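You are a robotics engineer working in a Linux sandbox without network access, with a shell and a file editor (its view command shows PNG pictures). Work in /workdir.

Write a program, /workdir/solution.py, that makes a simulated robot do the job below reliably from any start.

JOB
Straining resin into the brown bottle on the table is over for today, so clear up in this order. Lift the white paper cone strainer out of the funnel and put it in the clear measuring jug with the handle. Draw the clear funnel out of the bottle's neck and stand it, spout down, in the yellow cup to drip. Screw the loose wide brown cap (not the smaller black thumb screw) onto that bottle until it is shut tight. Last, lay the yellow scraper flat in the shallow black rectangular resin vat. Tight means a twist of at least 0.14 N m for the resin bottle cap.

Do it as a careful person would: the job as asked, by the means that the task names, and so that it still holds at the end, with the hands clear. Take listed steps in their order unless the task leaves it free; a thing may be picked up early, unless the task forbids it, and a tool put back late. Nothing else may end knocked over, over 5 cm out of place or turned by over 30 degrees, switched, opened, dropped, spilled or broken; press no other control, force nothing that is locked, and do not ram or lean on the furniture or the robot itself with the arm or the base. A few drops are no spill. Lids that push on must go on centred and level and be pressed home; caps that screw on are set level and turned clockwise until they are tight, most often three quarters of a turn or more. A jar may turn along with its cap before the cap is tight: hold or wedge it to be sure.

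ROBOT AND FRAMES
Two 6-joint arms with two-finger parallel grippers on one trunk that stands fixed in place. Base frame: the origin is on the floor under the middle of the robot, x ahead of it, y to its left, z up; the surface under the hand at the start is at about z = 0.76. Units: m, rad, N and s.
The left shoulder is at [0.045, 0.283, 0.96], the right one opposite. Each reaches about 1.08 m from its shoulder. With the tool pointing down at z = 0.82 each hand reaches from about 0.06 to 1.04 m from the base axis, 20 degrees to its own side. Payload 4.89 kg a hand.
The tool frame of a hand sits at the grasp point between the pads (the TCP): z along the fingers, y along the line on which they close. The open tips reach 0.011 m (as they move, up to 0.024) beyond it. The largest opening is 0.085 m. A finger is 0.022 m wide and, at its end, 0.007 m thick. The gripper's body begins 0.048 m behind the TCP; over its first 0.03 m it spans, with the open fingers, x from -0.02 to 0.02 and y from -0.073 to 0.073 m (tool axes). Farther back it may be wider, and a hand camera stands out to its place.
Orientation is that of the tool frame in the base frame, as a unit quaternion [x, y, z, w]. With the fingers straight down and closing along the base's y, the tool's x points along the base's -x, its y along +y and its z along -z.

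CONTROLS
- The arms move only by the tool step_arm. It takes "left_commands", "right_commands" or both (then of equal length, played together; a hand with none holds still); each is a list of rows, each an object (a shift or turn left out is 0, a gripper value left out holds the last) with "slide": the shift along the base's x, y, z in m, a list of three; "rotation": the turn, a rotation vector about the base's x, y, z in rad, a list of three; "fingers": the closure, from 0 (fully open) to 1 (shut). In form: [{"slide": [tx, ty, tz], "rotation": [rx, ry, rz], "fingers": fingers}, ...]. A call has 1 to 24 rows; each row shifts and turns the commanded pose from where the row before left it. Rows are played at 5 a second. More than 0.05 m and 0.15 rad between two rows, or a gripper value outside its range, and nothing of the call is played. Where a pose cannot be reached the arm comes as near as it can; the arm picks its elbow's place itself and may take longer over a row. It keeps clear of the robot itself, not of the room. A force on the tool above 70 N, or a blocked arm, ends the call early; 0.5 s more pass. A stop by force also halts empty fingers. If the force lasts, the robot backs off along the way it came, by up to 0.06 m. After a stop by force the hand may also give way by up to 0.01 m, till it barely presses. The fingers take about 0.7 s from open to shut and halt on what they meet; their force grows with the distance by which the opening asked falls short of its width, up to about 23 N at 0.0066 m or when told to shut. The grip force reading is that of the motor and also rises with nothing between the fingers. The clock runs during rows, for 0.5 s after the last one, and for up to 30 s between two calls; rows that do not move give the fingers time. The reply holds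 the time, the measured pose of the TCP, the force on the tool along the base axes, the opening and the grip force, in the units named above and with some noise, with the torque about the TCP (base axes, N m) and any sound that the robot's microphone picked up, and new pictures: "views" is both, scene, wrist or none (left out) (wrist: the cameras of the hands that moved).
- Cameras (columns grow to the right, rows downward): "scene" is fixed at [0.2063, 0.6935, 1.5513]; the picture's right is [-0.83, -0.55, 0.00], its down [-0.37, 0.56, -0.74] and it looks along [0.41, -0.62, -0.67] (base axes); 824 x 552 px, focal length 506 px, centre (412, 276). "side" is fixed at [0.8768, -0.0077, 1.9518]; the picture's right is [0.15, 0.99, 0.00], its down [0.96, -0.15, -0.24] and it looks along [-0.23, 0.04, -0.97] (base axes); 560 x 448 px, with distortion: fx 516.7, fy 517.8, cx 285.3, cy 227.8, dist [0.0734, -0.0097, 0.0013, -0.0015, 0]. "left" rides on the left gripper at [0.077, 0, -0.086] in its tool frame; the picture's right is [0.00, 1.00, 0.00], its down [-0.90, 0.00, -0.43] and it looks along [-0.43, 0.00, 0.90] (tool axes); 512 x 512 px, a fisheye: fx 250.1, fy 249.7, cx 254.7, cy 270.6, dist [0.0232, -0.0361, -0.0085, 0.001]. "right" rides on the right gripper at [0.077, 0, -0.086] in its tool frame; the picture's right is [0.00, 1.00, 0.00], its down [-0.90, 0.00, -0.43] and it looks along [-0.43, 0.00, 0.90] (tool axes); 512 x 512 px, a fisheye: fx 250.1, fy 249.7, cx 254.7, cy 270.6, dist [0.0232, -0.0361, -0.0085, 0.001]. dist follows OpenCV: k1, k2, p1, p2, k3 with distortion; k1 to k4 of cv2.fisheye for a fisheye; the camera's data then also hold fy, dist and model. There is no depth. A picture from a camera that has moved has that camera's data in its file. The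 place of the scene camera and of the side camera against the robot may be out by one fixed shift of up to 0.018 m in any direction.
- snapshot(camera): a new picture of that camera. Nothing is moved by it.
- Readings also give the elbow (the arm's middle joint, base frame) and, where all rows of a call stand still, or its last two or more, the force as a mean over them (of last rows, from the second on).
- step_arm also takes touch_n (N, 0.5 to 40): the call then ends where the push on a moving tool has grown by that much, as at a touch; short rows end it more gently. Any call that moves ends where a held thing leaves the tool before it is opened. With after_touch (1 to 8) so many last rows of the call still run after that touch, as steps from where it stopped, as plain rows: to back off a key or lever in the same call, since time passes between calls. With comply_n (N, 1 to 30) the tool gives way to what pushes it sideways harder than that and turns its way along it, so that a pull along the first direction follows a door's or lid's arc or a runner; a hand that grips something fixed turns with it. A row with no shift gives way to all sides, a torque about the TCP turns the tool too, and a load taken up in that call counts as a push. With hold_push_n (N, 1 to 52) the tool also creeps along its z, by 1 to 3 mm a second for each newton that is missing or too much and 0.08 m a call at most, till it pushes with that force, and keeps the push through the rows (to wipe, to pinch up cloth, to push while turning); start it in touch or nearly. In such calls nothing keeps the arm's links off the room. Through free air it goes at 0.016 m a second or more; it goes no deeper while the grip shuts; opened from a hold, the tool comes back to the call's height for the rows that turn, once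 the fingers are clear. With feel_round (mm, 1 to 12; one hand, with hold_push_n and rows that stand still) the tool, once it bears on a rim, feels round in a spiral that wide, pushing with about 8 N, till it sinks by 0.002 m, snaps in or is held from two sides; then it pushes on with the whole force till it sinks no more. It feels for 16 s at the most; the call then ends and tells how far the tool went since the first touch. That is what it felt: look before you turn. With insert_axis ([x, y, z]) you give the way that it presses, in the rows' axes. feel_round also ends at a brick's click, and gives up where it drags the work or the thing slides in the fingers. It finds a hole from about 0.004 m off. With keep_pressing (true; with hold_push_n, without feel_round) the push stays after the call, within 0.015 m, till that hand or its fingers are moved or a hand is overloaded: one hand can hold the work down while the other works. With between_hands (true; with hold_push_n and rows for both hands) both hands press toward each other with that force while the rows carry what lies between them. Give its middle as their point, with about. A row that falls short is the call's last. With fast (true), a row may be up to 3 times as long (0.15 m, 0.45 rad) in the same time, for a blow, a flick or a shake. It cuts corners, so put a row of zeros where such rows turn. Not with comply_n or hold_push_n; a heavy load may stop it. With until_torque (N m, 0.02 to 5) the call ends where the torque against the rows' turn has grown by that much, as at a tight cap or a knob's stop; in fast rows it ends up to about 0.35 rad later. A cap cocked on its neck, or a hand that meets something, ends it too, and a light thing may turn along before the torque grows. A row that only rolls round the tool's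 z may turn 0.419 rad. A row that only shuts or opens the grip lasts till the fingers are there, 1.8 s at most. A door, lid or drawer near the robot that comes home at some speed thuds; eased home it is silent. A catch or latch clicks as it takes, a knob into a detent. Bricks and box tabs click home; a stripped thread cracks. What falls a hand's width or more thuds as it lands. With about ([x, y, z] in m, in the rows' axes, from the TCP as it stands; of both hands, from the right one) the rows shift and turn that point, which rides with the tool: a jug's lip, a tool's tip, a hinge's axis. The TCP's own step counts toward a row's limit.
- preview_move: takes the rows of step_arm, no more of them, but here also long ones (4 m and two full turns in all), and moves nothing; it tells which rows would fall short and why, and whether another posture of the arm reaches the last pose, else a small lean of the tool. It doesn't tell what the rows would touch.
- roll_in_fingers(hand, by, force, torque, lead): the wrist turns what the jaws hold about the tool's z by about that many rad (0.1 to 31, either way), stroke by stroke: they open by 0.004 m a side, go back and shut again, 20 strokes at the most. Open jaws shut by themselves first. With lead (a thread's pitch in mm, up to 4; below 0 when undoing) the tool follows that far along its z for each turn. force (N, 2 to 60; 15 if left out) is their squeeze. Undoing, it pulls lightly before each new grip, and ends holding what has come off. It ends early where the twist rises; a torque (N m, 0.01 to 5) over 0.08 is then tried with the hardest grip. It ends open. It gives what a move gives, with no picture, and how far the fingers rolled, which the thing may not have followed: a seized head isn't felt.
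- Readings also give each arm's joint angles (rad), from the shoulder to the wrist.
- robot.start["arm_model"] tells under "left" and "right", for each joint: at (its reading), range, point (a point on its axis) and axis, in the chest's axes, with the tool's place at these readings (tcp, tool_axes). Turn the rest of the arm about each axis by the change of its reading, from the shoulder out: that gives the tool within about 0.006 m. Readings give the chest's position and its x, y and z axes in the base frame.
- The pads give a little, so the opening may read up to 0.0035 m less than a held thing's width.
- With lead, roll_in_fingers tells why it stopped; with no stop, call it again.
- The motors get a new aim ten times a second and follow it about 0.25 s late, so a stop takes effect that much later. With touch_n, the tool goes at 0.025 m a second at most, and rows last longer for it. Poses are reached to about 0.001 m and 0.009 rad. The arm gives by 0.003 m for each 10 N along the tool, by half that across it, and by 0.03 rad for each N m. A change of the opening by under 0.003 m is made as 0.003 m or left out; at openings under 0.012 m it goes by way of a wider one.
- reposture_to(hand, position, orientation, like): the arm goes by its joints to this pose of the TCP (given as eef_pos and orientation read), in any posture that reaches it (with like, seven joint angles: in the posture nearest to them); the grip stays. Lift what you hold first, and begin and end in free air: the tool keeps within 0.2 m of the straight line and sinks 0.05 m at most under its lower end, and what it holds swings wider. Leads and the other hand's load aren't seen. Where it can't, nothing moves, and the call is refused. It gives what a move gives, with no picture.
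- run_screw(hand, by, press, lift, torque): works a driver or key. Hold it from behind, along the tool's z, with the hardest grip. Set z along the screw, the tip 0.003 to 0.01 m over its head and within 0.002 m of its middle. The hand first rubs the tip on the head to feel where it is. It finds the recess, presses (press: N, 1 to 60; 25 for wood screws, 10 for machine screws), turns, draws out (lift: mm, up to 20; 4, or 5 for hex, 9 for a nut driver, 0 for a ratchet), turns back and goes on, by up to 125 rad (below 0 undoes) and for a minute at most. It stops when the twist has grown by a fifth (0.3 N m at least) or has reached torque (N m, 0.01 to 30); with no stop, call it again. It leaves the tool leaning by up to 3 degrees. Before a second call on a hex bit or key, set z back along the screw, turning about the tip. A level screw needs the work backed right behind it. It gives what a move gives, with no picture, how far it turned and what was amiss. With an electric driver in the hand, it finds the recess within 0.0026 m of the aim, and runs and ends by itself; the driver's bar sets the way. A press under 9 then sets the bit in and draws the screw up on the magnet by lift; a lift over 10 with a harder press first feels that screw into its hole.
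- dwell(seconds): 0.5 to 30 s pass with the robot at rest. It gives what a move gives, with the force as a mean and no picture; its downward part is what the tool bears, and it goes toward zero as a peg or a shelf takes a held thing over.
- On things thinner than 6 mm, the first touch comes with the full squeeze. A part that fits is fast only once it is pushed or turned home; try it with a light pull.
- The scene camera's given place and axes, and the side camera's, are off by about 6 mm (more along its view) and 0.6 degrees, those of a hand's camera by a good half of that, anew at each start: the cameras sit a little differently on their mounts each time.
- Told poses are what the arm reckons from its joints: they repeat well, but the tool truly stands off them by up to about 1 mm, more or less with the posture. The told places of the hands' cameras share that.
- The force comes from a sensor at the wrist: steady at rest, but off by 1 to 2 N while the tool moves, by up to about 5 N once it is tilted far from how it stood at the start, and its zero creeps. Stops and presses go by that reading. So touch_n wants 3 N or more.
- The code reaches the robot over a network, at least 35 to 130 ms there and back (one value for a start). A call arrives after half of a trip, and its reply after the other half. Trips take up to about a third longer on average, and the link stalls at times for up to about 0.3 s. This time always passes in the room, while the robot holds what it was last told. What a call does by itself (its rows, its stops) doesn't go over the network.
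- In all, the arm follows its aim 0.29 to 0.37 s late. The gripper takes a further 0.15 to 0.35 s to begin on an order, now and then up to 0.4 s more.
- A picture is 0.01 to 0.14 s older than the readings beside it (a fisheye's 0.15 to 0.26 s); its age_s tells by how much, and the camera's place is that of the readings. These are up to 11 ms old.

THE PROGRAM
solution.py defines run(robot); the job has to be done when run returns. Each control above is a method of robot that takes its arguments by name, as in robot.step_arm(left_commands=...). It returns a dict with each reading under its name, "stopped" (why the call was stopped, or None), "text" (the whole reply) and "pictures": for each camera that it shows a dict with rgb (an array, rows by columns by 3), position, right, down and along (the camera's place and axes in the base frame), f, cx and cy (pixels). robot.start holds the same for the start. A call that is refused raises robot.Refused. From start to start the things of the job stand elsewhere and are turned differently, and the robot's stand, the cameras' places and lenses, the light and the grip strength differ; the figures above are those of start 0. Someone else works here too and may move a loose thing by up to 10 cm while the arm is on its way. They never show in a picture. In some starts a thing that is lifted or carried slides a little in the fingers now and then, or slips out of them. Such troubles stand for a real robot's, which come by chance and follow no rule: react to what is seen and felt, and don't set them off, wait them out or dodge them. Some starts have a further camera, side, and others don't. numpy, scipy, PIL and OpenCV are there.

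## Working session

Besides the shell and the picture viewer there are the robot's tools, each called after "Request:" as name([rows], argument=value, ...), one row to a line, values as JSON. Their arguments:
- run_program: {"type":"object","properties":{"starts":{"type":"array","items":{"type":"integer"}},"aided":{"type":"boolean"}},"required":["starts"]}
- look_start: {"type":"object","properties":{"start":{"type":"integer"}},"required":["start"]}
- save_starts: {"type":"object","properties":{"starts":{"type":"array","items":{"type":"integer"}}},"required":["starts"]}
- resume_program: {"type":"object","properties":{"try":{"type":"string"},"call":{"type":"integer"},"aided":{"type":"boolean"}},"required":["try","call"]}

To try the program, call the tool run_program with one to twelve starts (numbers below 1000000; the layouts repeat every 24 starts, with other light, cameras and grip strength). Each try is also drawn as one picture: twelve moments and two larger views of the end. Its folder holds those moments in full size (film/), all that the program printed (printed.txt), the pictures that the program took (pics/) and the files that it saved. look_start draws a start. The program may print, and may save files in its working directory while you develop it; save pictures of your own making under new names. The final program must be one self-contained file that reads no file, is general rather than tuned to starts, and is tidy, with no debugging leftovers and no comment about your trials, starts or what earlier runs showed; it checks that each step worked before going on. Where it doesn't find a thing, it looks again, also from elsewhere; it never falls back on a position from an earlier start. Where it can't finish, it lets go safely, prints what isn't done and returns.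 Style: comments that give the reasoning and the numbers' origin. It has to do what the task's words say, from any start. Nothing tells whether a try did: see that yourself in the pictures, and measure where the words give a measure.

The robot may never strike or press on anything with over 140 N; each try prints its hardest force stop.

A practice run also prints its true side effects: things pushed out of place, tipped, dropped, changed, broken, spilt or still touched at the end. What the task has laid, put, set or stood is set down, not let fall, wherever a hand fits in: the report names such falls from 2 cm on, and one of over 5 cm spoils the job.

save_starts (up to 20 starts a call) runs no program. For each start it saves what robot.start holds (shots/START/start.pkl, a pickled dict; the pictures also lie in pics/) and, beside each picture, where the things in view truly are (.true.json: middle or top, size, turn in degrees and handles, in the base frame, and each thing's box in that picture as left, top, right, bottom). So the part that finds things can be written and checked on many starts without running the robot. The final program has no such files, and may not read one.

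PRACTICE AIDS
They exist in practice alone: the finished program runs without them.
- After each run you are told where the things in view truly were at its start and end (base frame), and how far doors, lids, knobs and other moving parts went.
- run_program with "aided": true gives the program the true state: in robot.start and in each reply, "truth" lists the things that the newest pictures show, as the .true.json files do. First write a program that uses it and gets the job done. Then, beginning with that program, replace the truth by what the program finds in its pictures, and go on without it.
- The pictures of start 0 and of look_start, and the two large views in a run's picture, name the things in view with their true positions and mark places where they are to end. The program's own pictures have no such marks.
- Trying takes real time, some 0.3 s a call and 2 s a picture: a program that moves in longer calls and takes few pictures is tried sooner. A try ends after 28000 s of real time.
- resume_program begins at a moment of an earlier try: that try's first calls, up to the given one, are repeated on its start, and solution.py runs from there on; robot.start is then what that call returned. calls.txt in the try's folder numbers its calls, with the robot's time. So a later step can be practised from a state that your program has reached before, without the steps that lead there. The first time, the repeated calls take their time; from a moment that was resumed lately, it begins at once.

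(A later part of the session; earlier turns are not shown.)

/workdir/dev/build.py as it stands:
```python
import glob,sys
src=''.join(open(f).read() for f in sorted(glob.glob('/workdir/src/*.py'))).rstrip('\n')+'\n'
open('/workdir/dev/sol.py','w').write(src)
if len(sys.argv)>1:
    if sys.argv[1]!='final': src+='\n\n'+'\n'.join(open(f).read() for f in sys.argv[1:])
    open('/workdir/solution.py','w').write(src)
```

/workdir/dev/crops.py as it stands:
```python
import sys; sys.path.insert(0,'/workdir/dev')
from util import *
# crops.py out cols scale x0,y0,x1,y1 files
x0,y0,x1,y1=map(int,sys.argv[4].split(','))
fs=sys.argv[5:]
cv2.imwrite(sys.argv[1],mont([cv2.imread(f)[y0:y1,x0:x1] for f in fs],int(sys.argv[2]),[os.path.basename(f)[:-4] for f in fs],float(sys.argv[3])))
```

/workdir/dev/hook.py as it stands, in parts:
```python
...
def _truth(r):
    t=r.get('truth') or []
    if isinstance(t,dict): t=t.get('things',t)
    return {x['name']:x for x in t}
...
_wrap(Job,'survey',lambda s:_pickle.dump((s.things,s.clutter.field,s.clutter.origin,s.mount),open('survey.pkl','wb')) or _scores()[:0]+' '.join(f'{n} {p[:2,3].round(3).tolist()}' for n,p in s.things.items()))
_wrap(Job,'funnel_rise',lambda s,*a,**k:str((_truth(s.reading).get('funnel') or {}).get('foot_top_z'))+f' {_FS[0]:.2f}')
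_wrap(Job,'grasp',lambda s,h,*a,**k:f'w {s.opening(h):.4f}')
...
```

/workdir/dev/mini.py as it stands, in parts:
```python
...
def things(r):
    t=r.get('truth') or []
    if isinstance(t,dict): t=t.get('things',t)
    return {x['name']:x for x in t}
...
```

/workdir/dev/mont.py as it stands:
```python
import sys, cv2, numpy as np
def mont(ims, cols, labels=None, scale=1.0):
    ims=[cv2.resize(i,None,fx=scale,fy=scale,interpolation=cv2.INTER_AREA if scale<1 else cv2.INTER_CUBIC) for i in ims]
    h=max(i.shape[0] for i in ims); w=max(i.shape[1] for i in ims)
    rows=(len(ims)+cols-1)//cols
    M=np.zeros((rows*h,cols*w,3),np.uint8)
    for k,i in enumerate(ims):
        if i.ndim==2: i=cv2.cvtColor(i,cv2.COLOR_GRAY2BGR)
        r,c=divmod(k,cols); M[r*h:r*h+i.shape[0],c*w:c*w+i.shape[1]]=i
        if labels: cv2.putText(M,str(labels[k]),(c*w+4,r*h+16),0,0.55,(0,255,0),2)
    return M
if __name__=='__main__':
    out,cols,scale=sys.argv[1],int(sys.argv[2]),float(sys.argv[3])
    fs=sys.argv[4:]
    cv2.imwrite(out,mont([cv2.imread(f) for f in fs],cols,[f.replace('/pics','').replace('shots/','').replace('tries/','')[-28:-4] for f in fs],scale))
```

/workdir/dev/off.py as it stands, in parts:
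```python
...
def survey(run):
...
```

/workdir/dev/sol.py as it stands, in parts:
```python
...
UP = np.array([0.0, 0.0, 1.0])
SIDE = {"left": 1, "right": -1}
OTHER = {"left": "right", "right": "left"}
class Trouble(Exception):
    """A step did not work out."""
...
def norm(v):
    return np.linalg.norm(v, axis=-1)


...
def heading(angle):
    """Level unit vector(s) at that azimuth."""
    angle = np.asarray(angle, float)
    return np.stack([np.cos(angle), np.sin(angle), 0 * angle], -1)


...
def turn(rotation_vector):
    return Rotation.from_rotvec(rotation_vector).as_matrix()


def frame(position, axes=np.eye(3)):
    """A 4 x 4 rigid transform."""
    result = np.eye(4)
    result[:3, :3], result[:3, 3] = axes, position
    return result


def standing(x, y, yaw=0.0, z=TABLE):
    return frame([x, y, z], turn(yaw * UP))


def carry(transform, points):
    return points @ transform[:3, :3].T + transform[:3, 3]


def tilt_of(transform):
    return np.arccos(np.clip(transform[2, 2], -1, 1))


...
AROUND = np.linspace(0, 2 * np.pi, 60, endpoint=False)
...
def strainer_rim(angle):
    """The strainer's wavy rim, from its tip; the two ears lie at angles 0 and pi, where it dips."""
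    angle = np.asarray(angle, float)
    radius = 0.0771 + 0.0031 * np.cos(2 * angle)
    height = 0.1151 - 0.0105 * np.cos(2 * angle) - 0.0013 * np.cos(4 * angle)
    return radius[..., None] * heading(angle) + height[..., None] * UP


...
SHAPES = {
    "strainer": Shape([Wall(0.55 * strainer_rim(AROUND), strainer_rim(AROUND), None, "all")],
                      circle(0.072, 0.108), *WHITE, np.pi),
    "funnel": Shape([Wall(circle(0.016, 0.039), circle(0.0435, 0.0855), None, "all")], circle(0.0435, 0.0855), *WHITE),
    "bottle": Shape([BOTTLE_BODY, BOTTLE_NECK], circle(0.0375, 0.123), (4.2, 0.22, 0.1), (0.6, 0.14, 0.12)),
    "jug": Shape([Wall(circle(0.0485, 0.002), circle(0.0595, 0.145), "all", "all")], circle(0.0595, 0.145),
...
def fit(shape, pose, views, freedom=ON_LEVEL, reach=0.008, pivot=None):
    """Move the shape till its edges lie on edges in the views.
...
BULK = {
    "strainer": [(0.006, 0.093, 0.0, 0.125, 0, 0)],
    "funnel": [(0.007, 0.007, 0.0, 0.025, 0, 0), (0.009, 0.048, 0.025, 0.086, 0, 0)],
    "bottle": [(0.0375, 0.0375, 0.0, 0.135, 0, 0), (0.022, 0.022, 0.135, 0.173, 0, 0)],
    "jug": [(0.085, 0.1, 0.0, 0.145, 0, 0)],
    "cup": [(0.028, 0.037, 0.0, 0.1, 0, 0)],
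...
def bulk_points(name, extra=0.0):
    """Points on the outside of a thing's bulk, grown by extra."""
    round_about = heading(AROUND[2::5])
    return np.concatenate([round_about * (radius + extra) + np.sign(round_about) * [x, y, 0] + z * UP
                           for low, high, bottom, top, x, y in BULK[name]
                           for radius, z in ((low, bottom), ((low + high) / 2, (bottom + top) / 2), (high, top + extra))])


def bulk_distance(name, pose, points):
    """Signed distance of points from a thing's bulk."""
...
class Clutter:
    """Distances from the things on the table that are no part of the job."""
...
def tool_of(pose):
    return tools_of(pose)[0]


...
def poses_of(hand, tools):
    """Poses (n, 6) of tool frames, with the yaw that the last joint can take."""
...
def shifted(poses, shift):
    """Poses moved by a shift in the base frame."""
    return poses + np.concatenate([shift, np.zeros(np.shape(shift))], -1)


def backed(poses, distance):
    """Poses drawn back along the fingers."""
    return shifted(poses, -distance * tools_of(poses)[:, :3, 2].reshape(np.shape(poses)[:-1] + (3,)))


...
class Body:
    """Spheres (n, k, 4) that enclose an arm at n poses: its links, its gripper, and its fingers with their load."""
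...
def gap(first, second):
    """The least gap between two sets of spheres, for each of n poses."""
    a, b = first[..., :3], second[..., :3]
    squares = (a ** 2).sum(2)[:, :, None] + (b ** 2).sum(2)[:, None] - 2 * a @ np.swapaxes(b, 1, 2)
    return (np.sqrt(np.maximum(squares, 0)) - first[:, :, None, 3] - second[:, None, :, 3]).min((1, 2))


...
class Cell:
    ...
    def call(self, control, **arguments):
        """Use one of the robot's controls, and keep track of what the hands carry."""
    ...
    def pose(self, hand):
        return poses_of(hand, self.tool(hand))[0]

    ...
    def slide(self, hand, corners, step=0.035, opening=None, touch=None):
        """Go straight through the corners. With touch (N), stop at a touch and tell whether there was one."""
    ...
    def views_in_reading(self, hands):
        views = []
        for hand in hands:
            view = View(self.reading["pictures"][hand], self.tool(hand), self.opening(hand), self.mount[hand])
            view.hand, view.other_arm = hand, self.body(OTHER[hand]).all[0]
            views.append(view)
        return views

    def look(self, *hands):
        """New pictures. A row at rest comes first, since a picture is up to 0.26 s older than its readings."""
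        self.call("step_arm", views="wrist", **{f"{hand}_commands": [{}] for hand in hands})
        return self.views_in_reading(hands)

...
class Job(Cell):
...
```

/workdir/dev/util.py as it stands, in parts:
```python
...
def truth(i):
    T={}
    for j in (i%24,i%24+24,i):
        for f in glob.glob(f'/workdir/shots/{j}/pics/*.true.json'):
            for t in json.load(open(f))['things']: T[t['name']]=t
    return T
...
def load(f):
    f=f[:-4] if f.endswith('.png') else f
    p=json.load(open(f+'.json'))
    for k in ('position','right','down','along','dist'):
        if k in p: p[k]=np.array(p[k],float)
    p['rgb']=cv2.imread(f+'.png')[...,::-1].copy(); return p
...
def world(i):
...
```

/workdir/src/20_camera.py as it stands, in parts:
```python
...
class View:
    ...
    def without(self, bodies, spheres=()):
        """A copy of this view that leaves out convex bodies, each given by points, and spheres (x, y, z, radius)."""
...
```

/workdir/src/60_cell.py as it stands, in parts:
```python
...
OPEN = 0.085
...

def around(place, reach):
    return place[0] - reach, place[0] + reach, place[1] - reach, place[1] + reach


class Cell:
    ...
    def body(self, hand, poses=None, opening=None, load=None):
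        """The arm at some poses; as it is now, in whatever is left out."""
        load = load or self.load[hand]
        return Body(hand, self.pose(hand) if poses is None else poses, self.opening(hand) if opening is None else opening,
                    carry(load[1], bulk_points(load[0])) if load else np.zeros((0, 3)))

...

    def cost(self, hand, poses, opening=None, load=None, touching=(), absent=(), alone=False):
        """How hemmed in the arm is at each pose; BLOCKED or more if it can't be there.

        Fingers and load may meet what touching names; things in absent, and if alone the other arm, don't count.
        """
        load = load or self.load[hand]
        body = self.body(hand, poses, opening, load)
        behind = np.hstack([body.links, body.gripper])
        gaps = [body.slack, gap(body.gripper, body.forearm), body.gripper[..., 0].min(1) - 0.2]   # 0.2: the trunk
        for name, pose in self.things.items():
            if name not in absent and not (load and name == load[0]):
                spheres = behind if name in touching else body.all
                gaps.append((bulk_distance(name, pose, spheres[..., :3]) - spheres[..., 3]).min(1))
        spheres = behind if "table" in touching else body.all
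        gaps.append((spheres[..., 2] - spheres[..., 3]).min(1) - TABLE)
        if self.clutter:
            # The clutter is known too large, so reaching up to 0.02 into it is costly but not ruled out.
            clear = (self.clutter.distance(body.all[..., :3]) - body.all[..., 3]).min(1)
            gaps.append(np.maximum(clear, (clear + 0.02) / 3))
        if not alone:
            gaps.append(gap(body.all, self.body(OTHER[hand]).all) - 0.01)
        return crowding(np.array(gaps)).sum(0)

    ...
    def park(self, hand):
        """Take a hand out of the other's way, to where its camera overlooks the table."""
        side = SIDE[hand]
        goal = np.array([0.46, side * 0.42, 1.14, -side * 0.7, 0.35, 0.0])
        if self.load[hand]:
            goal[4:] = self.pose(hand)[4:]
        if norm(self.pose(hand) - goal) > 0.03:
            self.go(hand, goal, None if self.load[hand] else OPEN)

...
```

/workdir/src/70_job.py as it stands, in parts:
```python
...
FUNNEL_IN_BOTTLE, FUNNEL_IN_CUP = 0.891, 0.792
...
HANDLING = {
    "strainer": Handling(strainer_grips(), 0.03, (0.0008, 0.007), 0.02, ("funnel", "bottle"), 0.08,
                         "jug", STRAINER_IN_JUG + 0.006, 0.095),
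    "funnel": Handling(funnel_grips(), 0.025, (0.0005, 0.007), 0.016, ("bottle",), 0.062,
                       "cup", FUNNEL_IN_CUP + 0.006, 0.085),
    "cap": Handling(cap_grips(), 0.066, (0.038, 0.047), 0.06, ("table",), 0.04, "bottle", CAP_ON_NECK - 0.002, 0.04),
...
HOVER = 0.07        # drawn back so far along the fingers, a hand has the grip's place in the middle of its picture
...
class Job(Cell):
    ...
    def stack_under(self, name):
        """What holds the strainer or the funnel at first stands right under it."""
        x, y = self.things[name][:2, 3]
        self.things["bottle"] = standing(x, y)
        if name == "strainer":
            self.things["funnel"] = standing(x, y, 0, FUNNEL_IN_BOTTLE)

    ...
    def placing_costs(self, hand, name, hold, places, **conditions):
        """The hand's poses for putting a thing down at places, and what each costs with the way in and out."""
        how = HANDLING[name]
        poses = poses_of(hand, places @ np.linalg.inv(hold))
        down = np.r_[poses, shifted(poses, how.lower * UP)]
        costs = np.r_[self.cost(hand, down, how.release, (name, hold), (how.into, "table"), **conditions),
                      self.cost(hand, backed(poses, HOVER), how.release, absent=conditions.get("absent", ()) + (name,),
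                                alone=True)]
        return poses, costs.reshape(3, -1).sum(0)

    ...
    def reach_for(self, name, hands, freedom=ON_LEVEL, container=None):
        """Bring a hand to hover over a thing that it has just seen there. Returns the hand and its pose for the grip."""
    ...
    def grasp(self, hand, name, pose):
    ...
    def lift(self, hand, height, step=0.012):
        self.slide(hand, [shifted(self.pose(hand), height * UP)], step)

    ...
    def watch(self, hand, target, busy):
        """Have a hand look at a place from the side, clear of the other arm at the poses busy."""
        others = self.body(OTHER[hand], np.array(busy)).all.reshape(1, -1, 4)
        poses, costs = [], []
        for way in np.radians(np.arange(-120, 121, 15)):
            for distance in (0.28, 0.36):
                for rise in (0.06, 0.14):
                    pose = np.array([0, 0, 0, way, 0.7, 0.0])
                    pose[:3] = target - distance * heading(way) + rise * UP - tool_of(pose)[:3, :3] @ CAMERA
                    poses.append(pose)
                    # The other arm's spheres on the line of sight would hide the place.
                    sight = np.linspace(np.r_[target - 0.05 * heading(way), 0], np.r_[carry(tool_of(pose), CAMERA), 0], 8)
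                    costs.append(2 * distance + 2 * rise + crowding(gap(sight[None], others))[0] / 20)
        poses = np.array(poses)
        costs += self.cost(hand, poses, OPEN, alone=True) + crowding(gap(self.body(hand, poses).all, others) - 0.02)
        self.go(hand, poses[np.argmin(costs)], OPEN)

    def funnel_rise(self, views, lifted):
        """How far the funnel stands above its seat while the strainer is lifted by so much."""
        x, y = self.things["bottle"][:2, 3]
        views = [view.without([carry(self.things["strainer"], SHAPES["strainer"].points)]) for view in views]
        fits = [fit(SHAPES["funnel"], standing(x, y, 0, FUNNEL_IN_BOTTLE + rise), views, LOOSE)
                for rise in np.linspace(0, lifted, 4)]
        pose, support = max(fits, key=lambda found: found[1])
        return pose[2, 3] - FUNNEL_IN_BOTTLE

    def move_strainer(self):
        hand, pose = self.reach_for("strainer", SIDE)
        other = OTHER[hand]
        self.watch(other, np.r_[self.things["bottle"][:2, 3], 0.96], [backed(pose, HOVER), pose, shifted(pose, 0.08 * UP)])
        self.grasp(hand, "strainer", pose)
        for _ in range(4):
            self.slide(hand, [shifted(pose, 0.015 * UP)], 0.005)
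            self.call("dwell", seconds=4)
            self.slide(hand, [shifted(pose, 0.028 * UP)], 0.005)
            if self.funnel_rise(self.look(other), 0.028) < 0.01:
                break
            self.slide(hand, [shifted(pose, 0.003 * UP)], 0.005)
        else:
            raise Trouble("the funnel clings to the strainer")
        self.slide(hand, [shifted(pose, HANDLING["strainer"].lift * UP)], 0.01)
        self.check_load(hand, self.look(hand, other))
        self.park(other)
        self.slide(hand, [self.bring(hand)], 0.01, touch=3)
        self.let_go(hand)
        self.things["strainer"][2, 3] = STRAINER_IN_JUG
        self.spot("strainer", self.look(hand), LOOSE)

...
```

```bash
cd /workdir; cat runs/012_start0/log.txt; ls runs/012_start0/pics/*.png | tail -6; python dev/mont.py out/m1.png 3 1 $(ls runs/012_start0/pics/*.png | tail -5 | head -3)
```

```text
#5 t15 survey () -> None lamp [1.032, -0.193] lamp stand [1.202, -0.193] strainer [0.846, 0.03] bottle [0.846, 0.03] funnel [0.846, 0.03] cup [0.522, -0.289] jug [0.595, 0.425] vat [0.688, -0.311] scraper [0.628, 0.022] cap [0.879, -0.088] cpu 12.0
#5 t15 plan_pick (strainer . None) -> (0.161 right .)  
#8 t34 spot (strainer [0.05, 0.05, 0.0, 0.0, 0.0, 1.0]) -> True strainer [0.846, 0.03, 0.917] tilt 0 yaw 137 | err [0, 0, 0] tilt 0 yaw -44.0 [(0.7, 0.95), (0.67, 0.95)] 
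#9 t38 watch (left [0.846, 0.03, 0.96]) -> None  
#12 t44 grasp (right strainer [0.797, -0.022, 1.038, -0.753, 0.002, 0.537]) -> None w 0.0035 
#16 t53 funnel_rise (0.028) -> 0.027 [0.906, 1.008] 0.49 
#21 t63 funnel_rise (0.028) -> 0.026 [0.904, 1.006] 0.55 
#26 t73 funnel_rise (0.028) -> 0.034 [0.887, 0.981] 0.89 
#31 t83 funnel_rise (0.028) -> 0.034 [0.888, 0.98] 0.87 
#32 move_strainer () RAISED Trouble('the funnel clings to the strainer')
runs/012_start0/pics/006_right.png
runs/012_start0/pics/011_right.png
runs/012_start0/pics/022_left.png
runs/012_start0/pics/029_left.png
runs/012_start0/pics/035_left.png
runs/012_start0/pics/042_left.png
```

View /workdir/out/m1.png

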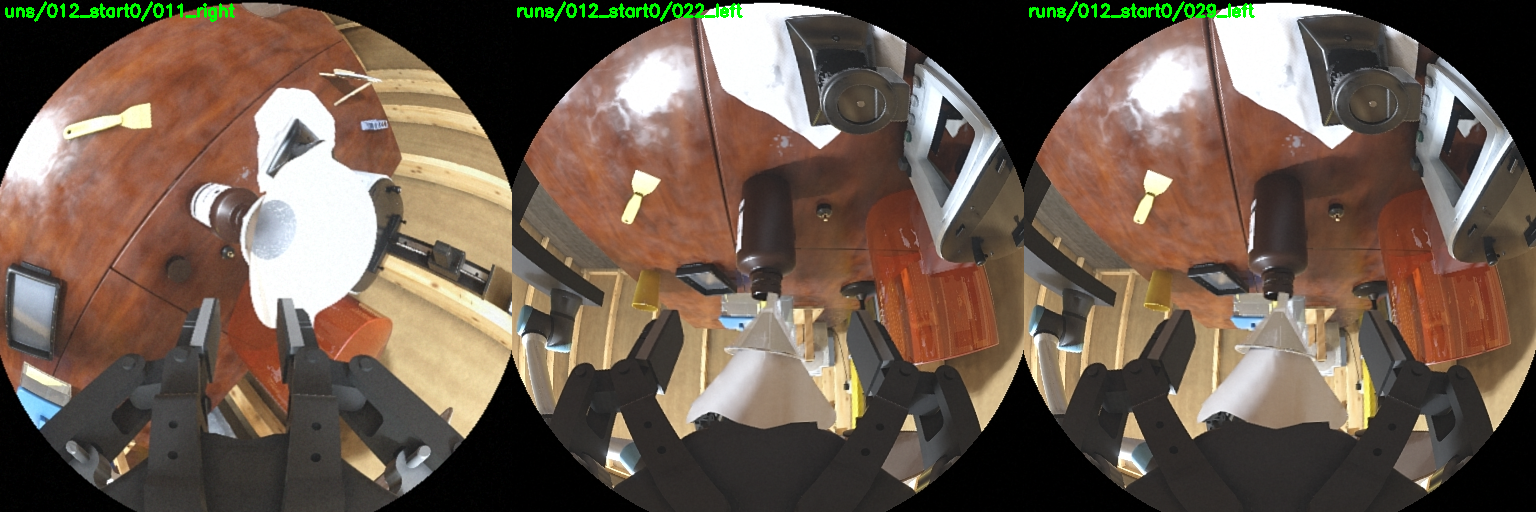

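```bash
cd /workdir; python dev/crops.py out/m1.png 4 2.4 180,260,345,430 runs/012_start0/pics/0{22,29,35,42}_left.png; cat runs/007_start0/solution.py | sed -n '/^def run/,$p' | head -20; grep -h "" runs/006_start{0,1,20}/printed.txt | cut -c1-120 | head -50
```

```text
def run(robot):
    quiet()
    b=Bot(robot); T=things(robot.start)
    c0=np.array(T['funnel']['centre'])
    p,R,apex,yaw=pinch_strainer(b,T)
    b.grip('left',1)
    b.move('left',p+[0,0,0.015],R,step=0.005); b.last=robot.dwell(seconds=4)
    b.move('left',p+[0,0,0.028],R,step=0.005); b.last=robot.dwell(seconds=1); log(b,'up',c0,yaw)
    b.move('left',p+[0,0,0.09],R,step=0.02); log(b,'up',c0,yaw)
    off=p-apex; jug=np.array([0.595,0.424,0.92])
    b.move('left',jug+off+[0,0,0.08],R); b.move('left',jug+off-[0,0,0.085],R,step=0.02)
    b.grip('left',F(0.02)); b.move('left',b.pose('left')[0]-0.07*R[:,2],R,step=0.02)
    b.move('left',[0.55,0.42,1.1],tool(0),fingers=0)
    c=np.array([0.846,0.03,0.955])
    for az,tilt,d in ((0.5,0.45,0.08),(0.3,1.0,0.09),(1.0,0.8,0.09)):
        R=tool(az,tilt,az); p=c-(d+0.1)*(R@np.array([-0.43,0,0.9]))-R@np.array([0.077,0,-0.086])
        b.move('right',p-0.04*R[:,2],R); b.move('right',p,R); b.snap('right'); b.move('right',p-0.06*R[:,2],R)
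    # funnel
    top=np.array([0.846,0.03,0.977]); az=np.radians(205); al=np.radians(29.5); u=np.array([np.cos(az),np.sin(az),0]); up=np.array([0,0,1.])
    z=-(np.sin(al)*u+np.cos(al)*up); y=np.cos(al)*u-np.sin(al)*up; R=np.stack([np.cross(y,z),y,z],1)
theta 214
before t 6.3 [([0, 0, 0], 0, 0)] 0.0293
shut t 7.8 [([0, 0, 0], 2, -1)] 0.002
up15 t 9.2 [([-1, -2, 13], 2, -1)] 0.002
wait t 13.8 [([3, -2, 7], 8, 0)] 0.002
wait t 18.5 [([3, -2, 7], 8, -1)] 0.002
wait t 23.1 [([3, -1, 7], 8, -2)] 0.002
up28 t 24.5 [([1, -1, 0], 5, -6)] 0.002
wait t 29.1 [([1, -1, 0], 5, -6)] 0.002
wait t 33.8 [([1, -1, 0], 5, -6)] 0.002
wait t 38.4 [([1, -1, 0], 5, -6)] 0.002
theta 221
before t 6.3 [([0, 0, 0], 0, 0)] 0.03
shut t 7.6 [([0, 0, 0], 2, 2)] 0.002
up15 t 9.0 [([2, 0, 13], 3, 2)] 0.002
wait t 13.6 [([4, -1, 9], 8, 4)] 0.002
wait t 18.2 [([4, -1, 8], 8, 4)] 0.002
wait t 22.9 [([4, -1, 8], 7, 4)] 0.002
up28 t 24.2 [([0, 0, 0], 7, 7)] 0.002
wait t 28.9 [([0, 0, 0], 7, 7)] 0.002
wait t 33.5 [([0, 0, 0], 7, 7)] 0.002
wait t 38.1 [([0, 0, 0], 7, 7)] 0.002
theta 121
before t 6.9 [([0, 0, 0], 0, 0)] 0.0289
shut t 8.6 [([0, 0, 0], 2, 1)] 0.0032
up15 t 10.2 [([2, 1, 14], 3, 1)] 0.0032
wait t 14.9 [([5, 0, 10], 7, 0)] 0.0032
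wait t 19.6 [([5, 0, 9], 7, 0)] 0.0032
wait t 24.3 [([5, 0, 9], 7, 0)] 0.0032
up28 t 25.8 [([0, 0, 0], 4, -2)] 0.0032
wait t 30.5 [([0, 0, 0], 4, -2)] 0.0032
wait t 35.2 [([0, 0, 0], 4, -2)] 0.0032
wait t 39.9 [([0, 0, 0], 4, -2)] 0.0032
```

View /workdir/out/m1.png

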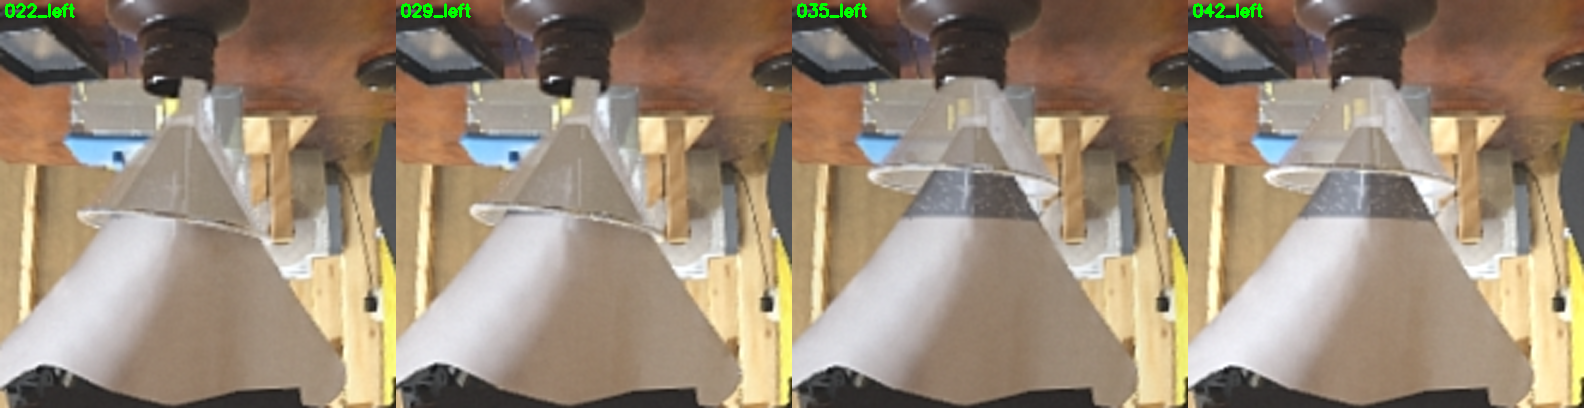

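```bash
cd /workdir; cat > dev/t_cling.py <<'EOF'
MODE='MODE_'
def run(robot):
    j=Job(robot); h='right'; p=j.pose(h); c=np.array([0.846,0.03,0.917]); out=[]
    def log(tag):
        f=_truth(robot.snapshot(camera='left')).get('funnel'); out.append(f"{tag}:{round(f['centre'][2]*1000-934)}/{f['tilt']}")
    def twist(q,a):
        T=frame(c)@frame([0,0,0],turn(a*UP))@frame(-c); return poses_of(h,T@tool_of(q))[0]
    q=shifted(p,0.022*UP); j.slide(h,[q],0.005); log('up')
    for k in range(4):
        if MODE=='wait': j.call('dwell',seconds=5)
        if MODE=='circle': j.slide(h,[shifted(q,0.005*heading(k*np.pi/2-0.77)),q],0.005)
        if MODE=='shake': j.call('step_arm',right_commands=[{'slide':[0,0,-0.012]},{'slide':[0,0,0.012]}]*3)
        if MODE=='twist': j.slide(h,[twist(q,0.15*(-1)**k),twist(q,0.3*(-1)**k),twist(q,0.15*(-1)**k),q],0.03)
        if MODE=='bob': j.slide(h,[shifted(p,0.002*UP),q],0.02)
        log(k)
    print(MODE,out)
EOF
sed "s/MODE_/wait/" dev/t_cling.py > /tmp/tc.py; python dev/build.py dev/hook.py /tmp/tc.py; sed -n 10,14p runs/012_start0/calls.txt
```

```text
10 39.4 s step_arm
11 42.5 s step_arm
12 44.0 s step_arm
13 45.3 s step_arm
14 49.8 s dwell
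```

Request:
resume_program(try="012_start0", call=12, aided=true)

```text
start 0: the program ran to its end; ended at 68 s after 10 calls; force stops 0; side effects: strainer is still touched; picture: runs/013_start0/film.png
truly, at the start (base frame, m): paint strainer middle [0.846, 0.03, 0.98], turned -44.0 degrees; measuring jug middle [0.587, 0.436, 0.832], turned 121.0 degrees; funnel middle [0.849, 0.027, 0.934], turned -44.0 degrees; plastic beaker top [0.521, -0.29, 0.764], turned -41.0 degrees; grey resin bottle middle [0.846, 0.03, 0.844], turned -86.0 degrees; plastic scraper middle [0.627, 0.021, 0.765], turned -131.0 degrees; vat top [0.688, -0.312, 0.764], turned 106.0 degrees; plastic cup middle [0.521, -0.29, 0.81], turned -41.0 degrees; resin vat middle [0.688, -0.312, 0.773], turned 106.0 degrees; spray trigger middle [0.871, -0.466, 0.924], turned to -0.0 degrees (shut 0.0, open 26.0)
truly, at the end (base frame, m): paint strainer middle [0.846, 0.031, 1.004], turned -43.0 degrees; measuring jug middle [0.587, 0.436, 0.832], turned 121.0 degrees; funnel middle [0.85, 0.027, 0.934], turned -41.0 degrees; plastic beaker top [0.521, -0.29, 0.764], turned -41.0 degrees; grey resin bottle middle [0.846, 0.03, 0.844], turned -85.0 degrees; plastic scraper middle [0.627, 0.021, 0.765], turned -131.0 degrees; vat top [0.688, -0.312, 0.764], turned 106.0 degrees; build plate middle [0.919, 0.226, 0.804], turned -75.0 degrees; crumpled paper towel middle [0.892, 0.259, 0.765], its own corners [[0.886, 0.328, 0.764], [0.833, 0.251, 0.76], [0.913, 0.115, 0.766], [0.936, 0.267, 0.76]], 82% lying open; left vat clamp middle [1.064, 0.308, 0.917], turned to 0.0 degrees (shut 0.0, open 90.0); printer home button middle [1.002, 0.216, 0.782], slid to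 -0.0 (shut 0.0, open 0.002); printer up button middle [0.997, 0.241, 0.782], slid to -0.0 (shut 0.0, open 0.002); printer clean button middle [1.007, 0.19, 0.782], slid to -0.0 (shut 0.0, open 0.002); printer print button middle [1.012, 0.165, 0.782], slid to -0.0 (shut 0.0, open 0.002); right vat clamp middle [1.104, 0.114, 0.917], turned to 0.0 degrees (shut 0.0, open 90.0); printed plaque middle [0.853, 0.441, 0.844], turned -121.0 degrees
truly, parts that move: spray trigger turns from 0 (shut) to 26 (open) degrees: -0 at the start, -0 to -0 on the way, -0 at the end; easel back leg turns from 0 (shut) to 34 (open) degrees: -0 at the start, -0 to -0 on the way, -0 at the end; lamp swing arm turns from 0 (shut) to 80 (open) degrees: 0 at the start, 0 to 0 on the way, 0 at the end; right vat clamp turns from 0 (shut) to 90 (open) degrees: 0 at the start, 0 to 0 on the way, 0 at the end; printer power switch slides from 0 (shut) to 9 (open) mm: -0 at the start, -0 to -0 on the way, -0 at the end; left vat clamp turns from 0 (shut) to 90 (open) degrees: 0 at the start, 0 to 0 on the way, 0 at the end; printer up button slides from 0 (shut) to 2 (open) mm: -0 at the start, -0 to -0 on the way, -0 at the end; printer carriage slides from -88 (shut) to 55 (open) mm: -0 at the start, -0 to -0 on the way, -0 at the end
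wait ['up:21/4', '0:0/6', '1:0/6', '2:0/6', '3:0/6']
```

```bash
cd /workdir; cat >> dev/off.py <<'EOF'
class Fake:
    class Refused(Exception): pass
def restore(run,n,hands=None):
    "a Job as it was at picture call n, and its views"
    S=pickle.load(open(f'/workdir/runs/{run}/state.pkl','rb')); st=S[n]; f=Fake(); f.start=dict(st['reading']); j=Job(f)
    j.things,j.load,j.mount=st['things'],st['load'],st['mount']
    if os.path.exists(f'/workdir/runs/{run}/survey.pkl'):
        sv=pickle.load(open(f'/workdir/runs/{run}/survey.pkl','rb')); j.clutter=Clutter.__new__(Clutter); j.clutter.field,j.clutter.origin=sv[1],sv[2]
        if n<=5: j.mount=sv[3]
    nums=sorted({os.path.basename(p)[:3] for p in glob.glob(f'/workdir/runs/{run}/pics/*.png')}-{'000'}); num=nums[sorted(S).index(n)]
    j.reading['pictures']={h:U.load(p) for h in SIDE for p in glob.glob(f'/workdir/runs/{run}/pics/{num}_{h}.png')}
    V=j.views_in_reading(list(j.reading['pictures']))
    for v in V: v.rgb=j.reading['pictures'][v.hand]['rgb']
    return j,V
EOF
cat > /tmp/t.py <<'EOF'
exec(open('/workdir/dev/off.py').read())
for n in (16,21,26,31):
    j,V=restore('012_start0',n); x,y=j.things['bottle'][:2,3]
    for mask in (0,1):
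        VV=[v.without([carry(j.things['strainer'],np.r_[0.02*strainer_rim(AROUND),strainer_rim(AROUND)])]) for v in V] if mask else V
        o=[]
        for rise in (0,0.009,0.018,0.028):
            p,s=fit(SHAPES['funnel'],standing(x,y,0,0.891+rise),VV,np.array([.005,.005,.001,.1,.1,1])); o.append((round(p[2,3]-0.891,3),round(np.degrees(tilt_of(p))),round(s,2)))
        print(n,mask,o)
EOF
python /tmp/t.py | sed 's/np.float64//g'
```

```text
16 0 [((-0.0), 3, 0.22), ((0.009), 5, 0.41), ((0.017), 6, 0.47), ((0.028), 2, 0.23)]
16 1 [((-0.0), 2, 0.26), ((0.009), 5, 0.44), ((0.018), 5, 0.52), ((0.028), 0, 0.0)]
21 0 [((-0.0), 3, 0.19), ((0.009), 7, 0.47), ((0.018), 6, 0.43), ((0.027), 6, 0.29)]
21 1 [((-0.0), 2, 0.29), ((0.009), 3, 0.44), ((0.018), 4, 0.47), ((0.028), 0, 0.0)]
26 0 [((0.001), 2, 0.54), ((0.009), 6, 0.51), ((0.017), 5, 0.27), ((0.028), 3, 0.2)]
26 1 [((0.001), 2, 0.61), ((0.009), 6, 0.48), ((0.018), 4, 0.23), ((0.028), 0, 0.0)]
31 0 [((0.001), 2, 0.56), ((0.009), 7, 0.46), ((0.017), 5, 0.29), ((0.028), 3, 0.21)]
31 1 [((0.001), 2, 0.61), ((0.008), 7, 0.45), ((0.018), 4, 0.23), ((0.028), 0, 0.0)]
```

```bash
cd /workdir; python - <<'EOF'
s=open('/workdir/src/70_job.py').read()
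a=s.index('    def funnel_rise'); b=s.index('        self.slide(hand, [shifted(pose, HANDLING["strainer"].lift')
s=s[:a]+'''    def funnel_seated(self, views):
        """Whether the funnel's outline fits better in the bottle's neck than hanging from the lifted strainer."""
        x, y = self.things["bottle"][:2, 3]
        views = [view.without([carry(self.things["strainer"], np.r_[[np.zeros(3)], strainer_rim(AROUND)])]) for view in views]
        freedom = np.array([0.005, 0.005, 0.001, 0.1, 0.1, 1])
        seated, *hanging = (fit(SHAPES["funnel"], standing(x, y, 0, FUNNEL_IN_BOTTLE + rise), views, freedom)[1]
                            for rise in (0, 0.014, 0.019, 0.024))
        return seated > 1.2 * max(hanging)

    def move_strainer(self):
        hand, pose = self.reach_for("strainer", SIDE)
        other = OTHER[hand]
        self.watch(other, np.r_[self.things["bottle"][:2, 3], 0.96], [backed(pose, HOVER), pose, shifted(pose, 0.08 * UP)])
        self.grasp(hand, "strainer", pose)
        self.lift(hand, 0.026, 0.006)
        for _ in range(10):
            self.call("dwell", seconds=5)
            if self.funnel_seated(self.look(other)):
                break
            self.call("step_arm", **{f"{hand}_commands": [{"slide": [0, 0, way * 0.012]} for way in (-1, 1) * 3]})
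        else:
            raise Trouble("the funnel clings to the strainer")
'''+s[b:]
s=s.replace("pose = np.array([0, 0, 0, way, 0.7, 0.0])","pose = np.array([0, 0, 0, way, 0.85, 0.0])")
open('/workdir/src/70_job.py','w').write(s)
EOF
sed -i "s/'funnel_rise'/'funnel_seated'/" dev/hook.py; python dev/build.py dev/hook.py
```

```text
(no output)
```

Request:
run_program(starts=[0], aided=true)

```text
start 0: the program ran to its end; ended at 65 s after 21 calls; force stops 0; side effects: strainer is still touched; picture: runs/014_start0/film.png
truly, at the start (base frame, m): paint strainer middle [0.846, 0.03, 0.98], turned -44.0 degrees; measuring jug middle [0.587, 0.436, 0.832], turned 121.0 degrees; funnel middle [0.849, 0.027, 0.934], turned -44.0 degrees; plastic beaker top [0.521, -0.29, 0.764], turned -41.0 degrees; grey resin bottle middle [0.846, 0.03, 0.844], turned -86.0 degrees; plastic scraper middle [0.627, 0.021, 0.765], turned -131.0 degrees; vat top [0.688, -0.312, 0.764], turned 106.0 degrees; plastic cup middle [0.521, -0.29, 0.81], turned -41.0 degrees; resin vat middle [0.688, -0.312, 0.773], turned 106.0 degrees; spray trigger middle [0.871, -0.466, 0.924], turned to -0.0 degrees (shut 0.0, open 26.0)
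truly, at the end (base frame, m): paint strainer middle [0.847, 0.031, 1.062], turned -44.0 degrees; measuring jug middle [0.587, 0.436, 0.832], turned 121.0 degrees; funnel middle [0.849, 0.027, 0.934], turned -41.0 degrees; plastic beaker top [0.521, -0.29, 0.764], turned -41.0 degrees; grey resin bottle middle [0.846, 0.03, 0.844], turned -86.0 degrees; plastic scraper middle [0.627, 0.021, 0.765], turned -131.0 degrees; vat top [0.688, -0.312, 0.764], turned 106.0 degrees; lamp swing arm middle [1.043, -0.206, 1.241], turned to 0.0 degrees (shut 0.0, open 80.0); resin bottle cap middle [0.879, -0.089, 0.771], turned -90.0 degrees; plate thumb screw middle [0.941, -0.011, 0.768], turned -90.0 degrees; right vat clamp middle [1.104, 0.114, 0.917], turned to 0.0 degrees (shut 0.0, open 90.0); printer hood middle [1.137, -0.055, 0.891], turned -67.0 degrees; printer carriage middle [1.136, 0.233, 1.057], slid to -0.0 (shut -0.088, open 0.055); printer power switch middle [1.025, 0.121, 0.783], slid to -0.0 (shut 0.0, open 0.009); build plate middle [0.919, 0.226, 0.804], turned -75.0 degrees; printer print button middle [1.012, 0.165, 0.782], slid to -0.0 (shut 0.0, open 0.002)
truly, parts that move: spray trigger turns from 0 (shut) to 26 (open) degrees: -0 at the start, -0 to -0 on the way, -0 at the end; easel back leg turns from 0 (shut) to 34 (open) degrees: -0 at the start, -0 to -0 on the way, -0 at the end; lamp swing arm turns from 0 (shut) to 80 (open) degrees: 0 at the start, 0 to 0 on the way, 0 at the end; right vat clamp turns from 0 (shut) to 90 (open) degrees: 0 at the start, 0 to 0 on the way, 0 at the end; printer power switch slides from 0 (shut) to 9 (open) mm: -0 at the start, -0 to -0 on the way, -0 at the end; left vat clamp turns from 0 (shut) to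 90 (open) degrees: 0 at the start, 0 to 0 on the way, 0 at the end; printer up button slides from 0 (shut) to 2 (open) mm: -0 at the start, -0 to -0 on the way, -0 at the end; printer clean button slides from 0 (shut) to 2 (open) mm: -0 at the start, -0 to -0 on the way, -0 at the end
Not done: the strainer can't be brought to the jug
```

```bash
cd /workdir; cat $(ls -d runs/*_start0 | tail -1)/log.txt
```

```text
#5 t15 survey () -> None lamp [1.033, -0.193] lamp stand [1.203, -0.193] strainer [0.846, 0.03] bottle [0.846, 0.03] funnel [0.846, 0.03] cup [0.522, -0.289] jug [0.595, 0.425] vat [0.688, -0.312] scraper [0.628, 0.022] cap [0.879, -0.088] cpu 11.3
#5 t15 plan_pick (strainer . None) -> (0.162 right .)  
#8 t33 spot (strainer [0.05, 0.05, 0.0, 0.0, 0.0, 1.0]) -> True strainer [0.846, 0.03, 0.917] tilt 0 yaw 138 | err [0, 0, 0] tilt 0 yaw -44.0 [(0.67, 0.95), (0.66, 0.95)] 
#9 t37 watch (left [0.846, 0.03, 0.96]) -> None  
#12 t42 grasp (right strainer [0.798, -0.023, 1.038, -0.736, 0.002, 0.537]) -> None w 0.0035 
#15 t51 funnel_seated () -> False [0.9, 1.002] 0.00 
#18 t59 funnel_seated () -> True [0.887, 0.981] 0.00 
#20 t62 check_load (right) -> 0.587 strainer [0.85, 0.032, 0.999] tilt 2 yaw 138 | err [1, 0, 0] tilt 2 yaw -44.0 w 0.0035 
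#21 bring (right) RAISED Trouble("the strainer can't be brought to the jug")
#21 move_strainer () RAISED Trouble("the strainer can't be brought to the jug")
```

```bash
cd /workdir; python - <<'EOF'
s=open('/workdir/src/60_cell.py').read()
s=s.replace('''def around(place, reach):''','''def parking(hand):
    """Out of the other arm's way and clear of all things, with the camera on the middle of the table."""
    return np.array([0.44, SIDE[hand] * 0.44, 1.15, -SIDE[hand] * 0.7, 0.35, 0.0])


def around(place, reach):''')
s=s.replace('''        """Take a hand out of the other's way, to where its camera overlooks the table."""
        side = SIDE[hand]
        goal = np.array([0.46, side * 0.42, 1.14, -side * 0.7, 0.35, 0.0])
''','''        goal = parking(hand)
''')
s=s.replace("absent=(), alone=False):","absent=(), parked=False):")
s=s.replace("things in absent, and if alone the other arm, don't count.","things in absent don't count. With parked, the\n        other arm is taken to be parked by then.")
s=s.replace('''        if not alone:
            gaps.append(gap(body.all, self.body(OTHER[hand]).all) - 0.01)
''','''        other = Body(OTHER[hand], parking(OTHER[hand]), OPEN) if parked else self.body(OTHER[hand])
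        gaps.append(gap(body.all, other.all) - 0.01)
''')
open('/workdir/src/60_cell.py','w').write(s)
s=open('/workdir/src/70_job.py').read()
s=s.replace("alone=True","parked=True")
open('/workdir/src/70_job.py','w').write(s)
EOF
cat > dev/fake.py <<'EOF'
"kinematic stand-in: checks planning on all layouts. usage: fake.py [-v] [-m seed] layouts..."
exec(open('/workdir/dev/off.py').read())
REF={'resin bottle cap':(0.879,-0.089),'plate thumb screw':(0.941,-0.011),'alcohol wash tub':(0.765,-0.512),'build plate':(0.919,0.226),'small easel':(0.852,0.442),'printer hood':(1.137,-0.055),'spray trigger':(0.871,-0.466),'wash tub lid':(0.765,-0.512),'printed plaque':(0.853,0.441),'printer home button':(1.002,0.216),'crumpled paper towel':(0.892,0.259),'printer carriage':(1.136,0.233)}
def stand(k):
    T=U.truth(k); d=[np.array(T[n]['centre'][:2])-REF[n] for n in REF if n in T and 'centre' in T[n]]
    for f in glob.glob(f'/workdir/runs/*_start{k}/survey.pkl'): d.append(pickle.load(open(f,'rb'))[0]['lamp'][:2,3]-[1.032,-0.193])
    return np.median(d,0) if d else None
# true furniture in start 0: x,y,yaw,hx,hy,top
BOX={'tub':(0.765,-0.512,0,0.067,0.08,0.866),'spray':(0.89,-0.476,0,0.035,0.035,0.97),'plate':(0.919,0.226,-75,0.07,0.04,0.79),'knob':(0.919,0.226,-75,0.025,0.03,0.848),'easel':(0.852,0.442,-121,0.043,0.03,0.882),'printer':(1.10,0.22,-78,0.115,0.10,0.92),'hood':(1.137,-0.055,-67,0.1,0.085,1.02),'screw':(0.941,-0.011,0,0.012,0.012,0.78)}
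for n,b in BOX.items(): BULK['_'+n]=[(1e-4,1e-4,0,b[5]-0.76,b[3],b[4])]
SV=pickle.load(open('/workdir/runs/014_start0/survey.pkl','rb'))
class Robot:
    class Refused(Exception): pass
    def __init__(s,d):
        s.T={h:tool_of(np.array([0.56,SIDE[h]*0.2,1.13,1.3*SIDE[h],0.15,0])) for h in SIDE}; s.w={h:0.085 for h in SIDE}; s.t=0; s.n=0; s.start=s.read(); s.d=d; s.worst={}
    def read(s):
        r={'stopped':None,'text':'','time':s.t,'pictures':{}}
        for h in SIDE: r.update({h+'_eef_pos':s.T[h][:3,3].tolist(),h+'_orientation':Rotation.from_matrix(s.T[h][:3,:3]).as_quat(),h+'_width':s.w[h],h+'_force':[0,0,0],h+'_moment':[0,0,0.]})
        return r
    def step_arm(s,**k):
        s.n+=1; s.t+=0.6
        for h in SIDE:
            tools=[]
            for r in k.get(h+'_commands',[]):
                sl,ro=np.array(r.get('slide',[0,0,0.])),np.array(r.get('rotation',[0,0,0.])); assert norm(sl)<0.05 and norm(ro)<0.42,r; s.t+=0.2
                s.T[h]=frame(s.T[h][:3,3]+sl,turn(ro)@s.T[h][:3,:3]); tools.append(s.T[h])
                if 'fingers' in r:
                    s.w[h]=min(0.085,(1-r['fingers'])*0.087)
                    if r['fingers']==1:
                        n=min([n for n in ('strainer','funnel','cap','scraper','bottle') if n in s.job.things],key=lambda n:norm(carry(s.job.things[n],SHAPES[n].points[::1])-s.T[h][:3,3]).min()+(0.0 if n!='bottle' else -0.03*(s.T[h][2,2]>-0.6)))
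                        s.w[h]={'strainer':.003,'funnel':.003,'cap':.0425,'scraper':.021,'bottle':.075}[n]
            if tools:
                B=s.job.body(h,poses_of(h,np.array(tools)),s.w[h]).all
                for n,b in BOX.items(): s.worst[n]=min(s.worst.get(n,1),(bulk_distance('_'+n,standing(b[0]+s.d[0],b[1]+s.d[1],np.radians(b[2])),B[...,:3])-B[...,3]).min())
                for n in ('lamp','jug'):
                    if not(n=='jug' and s.job.stage=='move_strainer'): s.worst[n]=min(s.worst.get(n,1),(bulk_distance(n,s.job.things[n],B[...,:3])-B[...,3]).min())
                s.worst['arm']=min(s.worst.get('arm',1),gap(B,s.job.body(OTHER[h]).all).min())
        return s.read()
    def dwell(s,seconds): s.t+=seconds; return s.read()
    def roll_in_fingers(s,**k): return s.read()
class FJ(Job):
    def look(s,*h): return []
    def spot(s,*a,**k): return True
    def check_load(s,*a,**k): return 1
    def funnel_seated(s,*a): return True
def setup(k,seed=None):
    d=stand(k); d=np.zeros(2) if d is None else d; W=U.world(k); r=Robot(d); j=FJ(r); r.job=j
    j.things={'lamp':standing(*(d+[1.032,-0.193]),0,1.2),'lamp stand':standing(*(d+[1.202,-0.193]),0,1.2),'strainer':standing(*W['bottle'],W['syaw'],0.917),'cup':standing(*W['cup']),'jug':standing(*W['jug']),'vat':standing(*W['vat'],W['vyaw']),'scraper':standing(*W['scraper'],W['cyaw']),'cap':standing(*(d+[0.879,-0.089]))}
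    j.stack_under('strainer'); j.clutter=Clutter.__new__(Clutter); j.clutter.field,j.clutter.origin=SV[1],SV[2]+[*d,0]
    if seed is not None:
        g=np.random.default_rng(seed*100+k)
        for n in ('cup','jug','vat','scraper','cap'):
            for _ in range(20):
                p=frame(g.uniform(0.04,0.1)*heading(g.uniform(0,7)))@j.things[n]; P=carry(p,bulk_points(n))
                if p[0,3]>0.46+d[0] and min(bulk_distance(o,q,P).min() for o,q in j.things.items() if o!=n)>0.02 and min(bulk_distance('_'+o,standing(b[0]+d[0],b[1]+d[1],np.radians(b[2])),P).min() for o,b in BOX.items())>0.02: j.things[n]=p; break
    return r,j
if __name__=='__main__':
    A=sys.argv[1:]; seed=None
    if A and A[0]=='-m': seed=int(A[1]); A=A[2:]
    for k in map(int,A or range(24)):
        r,j=setup(k,seed); info=[]; t=time.time()
        pp=j.plan_pick; j.plan_pick=lambda n,*a,**kw:(lambda o:(info.append(f'{n[:3]} {o[1][0]} {o[0]:.1f}'),o)[1])(pp(n,*a,**kw))
        ph=j.plan_hold; j.plan_hold=lambda h:(lambda o:(info.append(f'hold {o[0]:.1f} az{o[1][3]:.1f} {norm(o[2]):.2f}'),o)[1])(ph(h))
        try:
            for st in ('move_strainer','move_funnel','cap_bottle','lay_scraper','clear_hands'): j.stage=st; getattr(j,st)()
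        except Trouble as e: info.append(f'!! {st}: {e}')
        print(k,'' if stand(k) is not None else '?',*info,'|',' '.join(f'{n}:{v*1000:.0f}' for n,v in r.worst.items() if v<0.03),f'| {r.t:.0f}s cpu{time.time()-t:.0f}',flush=True)
EOF
(python dev/fake.py $(seq 0 11) > /tmp/a.txt 2>&1 &  sleep 1; python dev/fake.py $(seq 12 23) > /tmp/b.txt 2>&1; wait); cat /tmp/a.txt /tmp/b.txt | grep -v '^$'
```

```text
0  str l 0.2 !! move_strainer: the strainer can't be brought to the jug |  | 27s cpu1
1 ? str l 0.1 !! move_strainer: the strainer can't be brought to the jug |  | 27s cpu1
2  str r 0.2 !! move_strainer: the strainer can't be brought to the jug |  | 30s cpu1
3 ? str l 0.1 !! move_strainer: the strainer can't be brought to the jug |  | 26s cpu0
4 ? str l 0.2 !! move_strainer: the strainer can't be brought to the jug |  | 29s cpu0
5 ? str l 0.1 !! move_strainer: the strainer can't be brought to the jug |  | 27s cpu0
6 ? str l 0.1 !! move_strainer: the strainer can't be brought to the jug |  | 26s cpu1
7 ? str r 0.3 !! move_strainer: the strainer can't be brought to the jug |  | 29s cpu1
8 ? str l 0.1 !! move_strainer: the strainer can't be brought to the jug |  | 27s cpu0
9 ? str l 0.2 !! move_strainer: the strainer can't be brought to the jug |  | 24s cpu0
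10 ? str l 0.2 !! move_strainer: the strainer can't be brought to the jug |  | 26s cpu1
11  str l 0.1 !! move_strainer: the strainer can't be brought to the jug |  | 25s cpu1
12 ? str l 0.1 !! move_strainer: the strainer can't be brought to the jug |  | 27s cpu1
13 ? str l 0.1 !! move_strainer: the strainer can't be brought to the jug |  | 26s cpu0
14 ? str l 0.1 !! move_strainer: the strainer can't be brought to the jug |  | 28s cpu1
15 ? str l 0.1 !! move_strainer: the strainer can't be brought to the jug |  | 27s cpu1
16 ? str l 0.2 !! move_strainer: the strainer can't be brought to the jug |  | 28s cpu1
17 ? str l 0.1 !! move_strainer: the strainer can't be brought to the jug |  | 27s cpu1
18 ? str l 0.2 !! move_strainer: the strainer can't be brought to the jug |  | 24s cpu0
19 ? str l 0.1 !! move_strainer: the strainer can't be brought to the jug |  | 26s cpu0
20  str l 0.1 !! move_strainer: the strainer can't be brought to the jug |  | 25s cpu1
21  str l 0.1 !! move_strainer: the strainer can't be brought to the jug |  | 26s cpu1
22 ? str l 0.1 !! move_strainer: the strainer can't be brought to the jug |  | 25s cpu1
23 ? str l 0.1 !! move_strainer: the strainer can't be brought to the jug |  | 27s cpu1
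```

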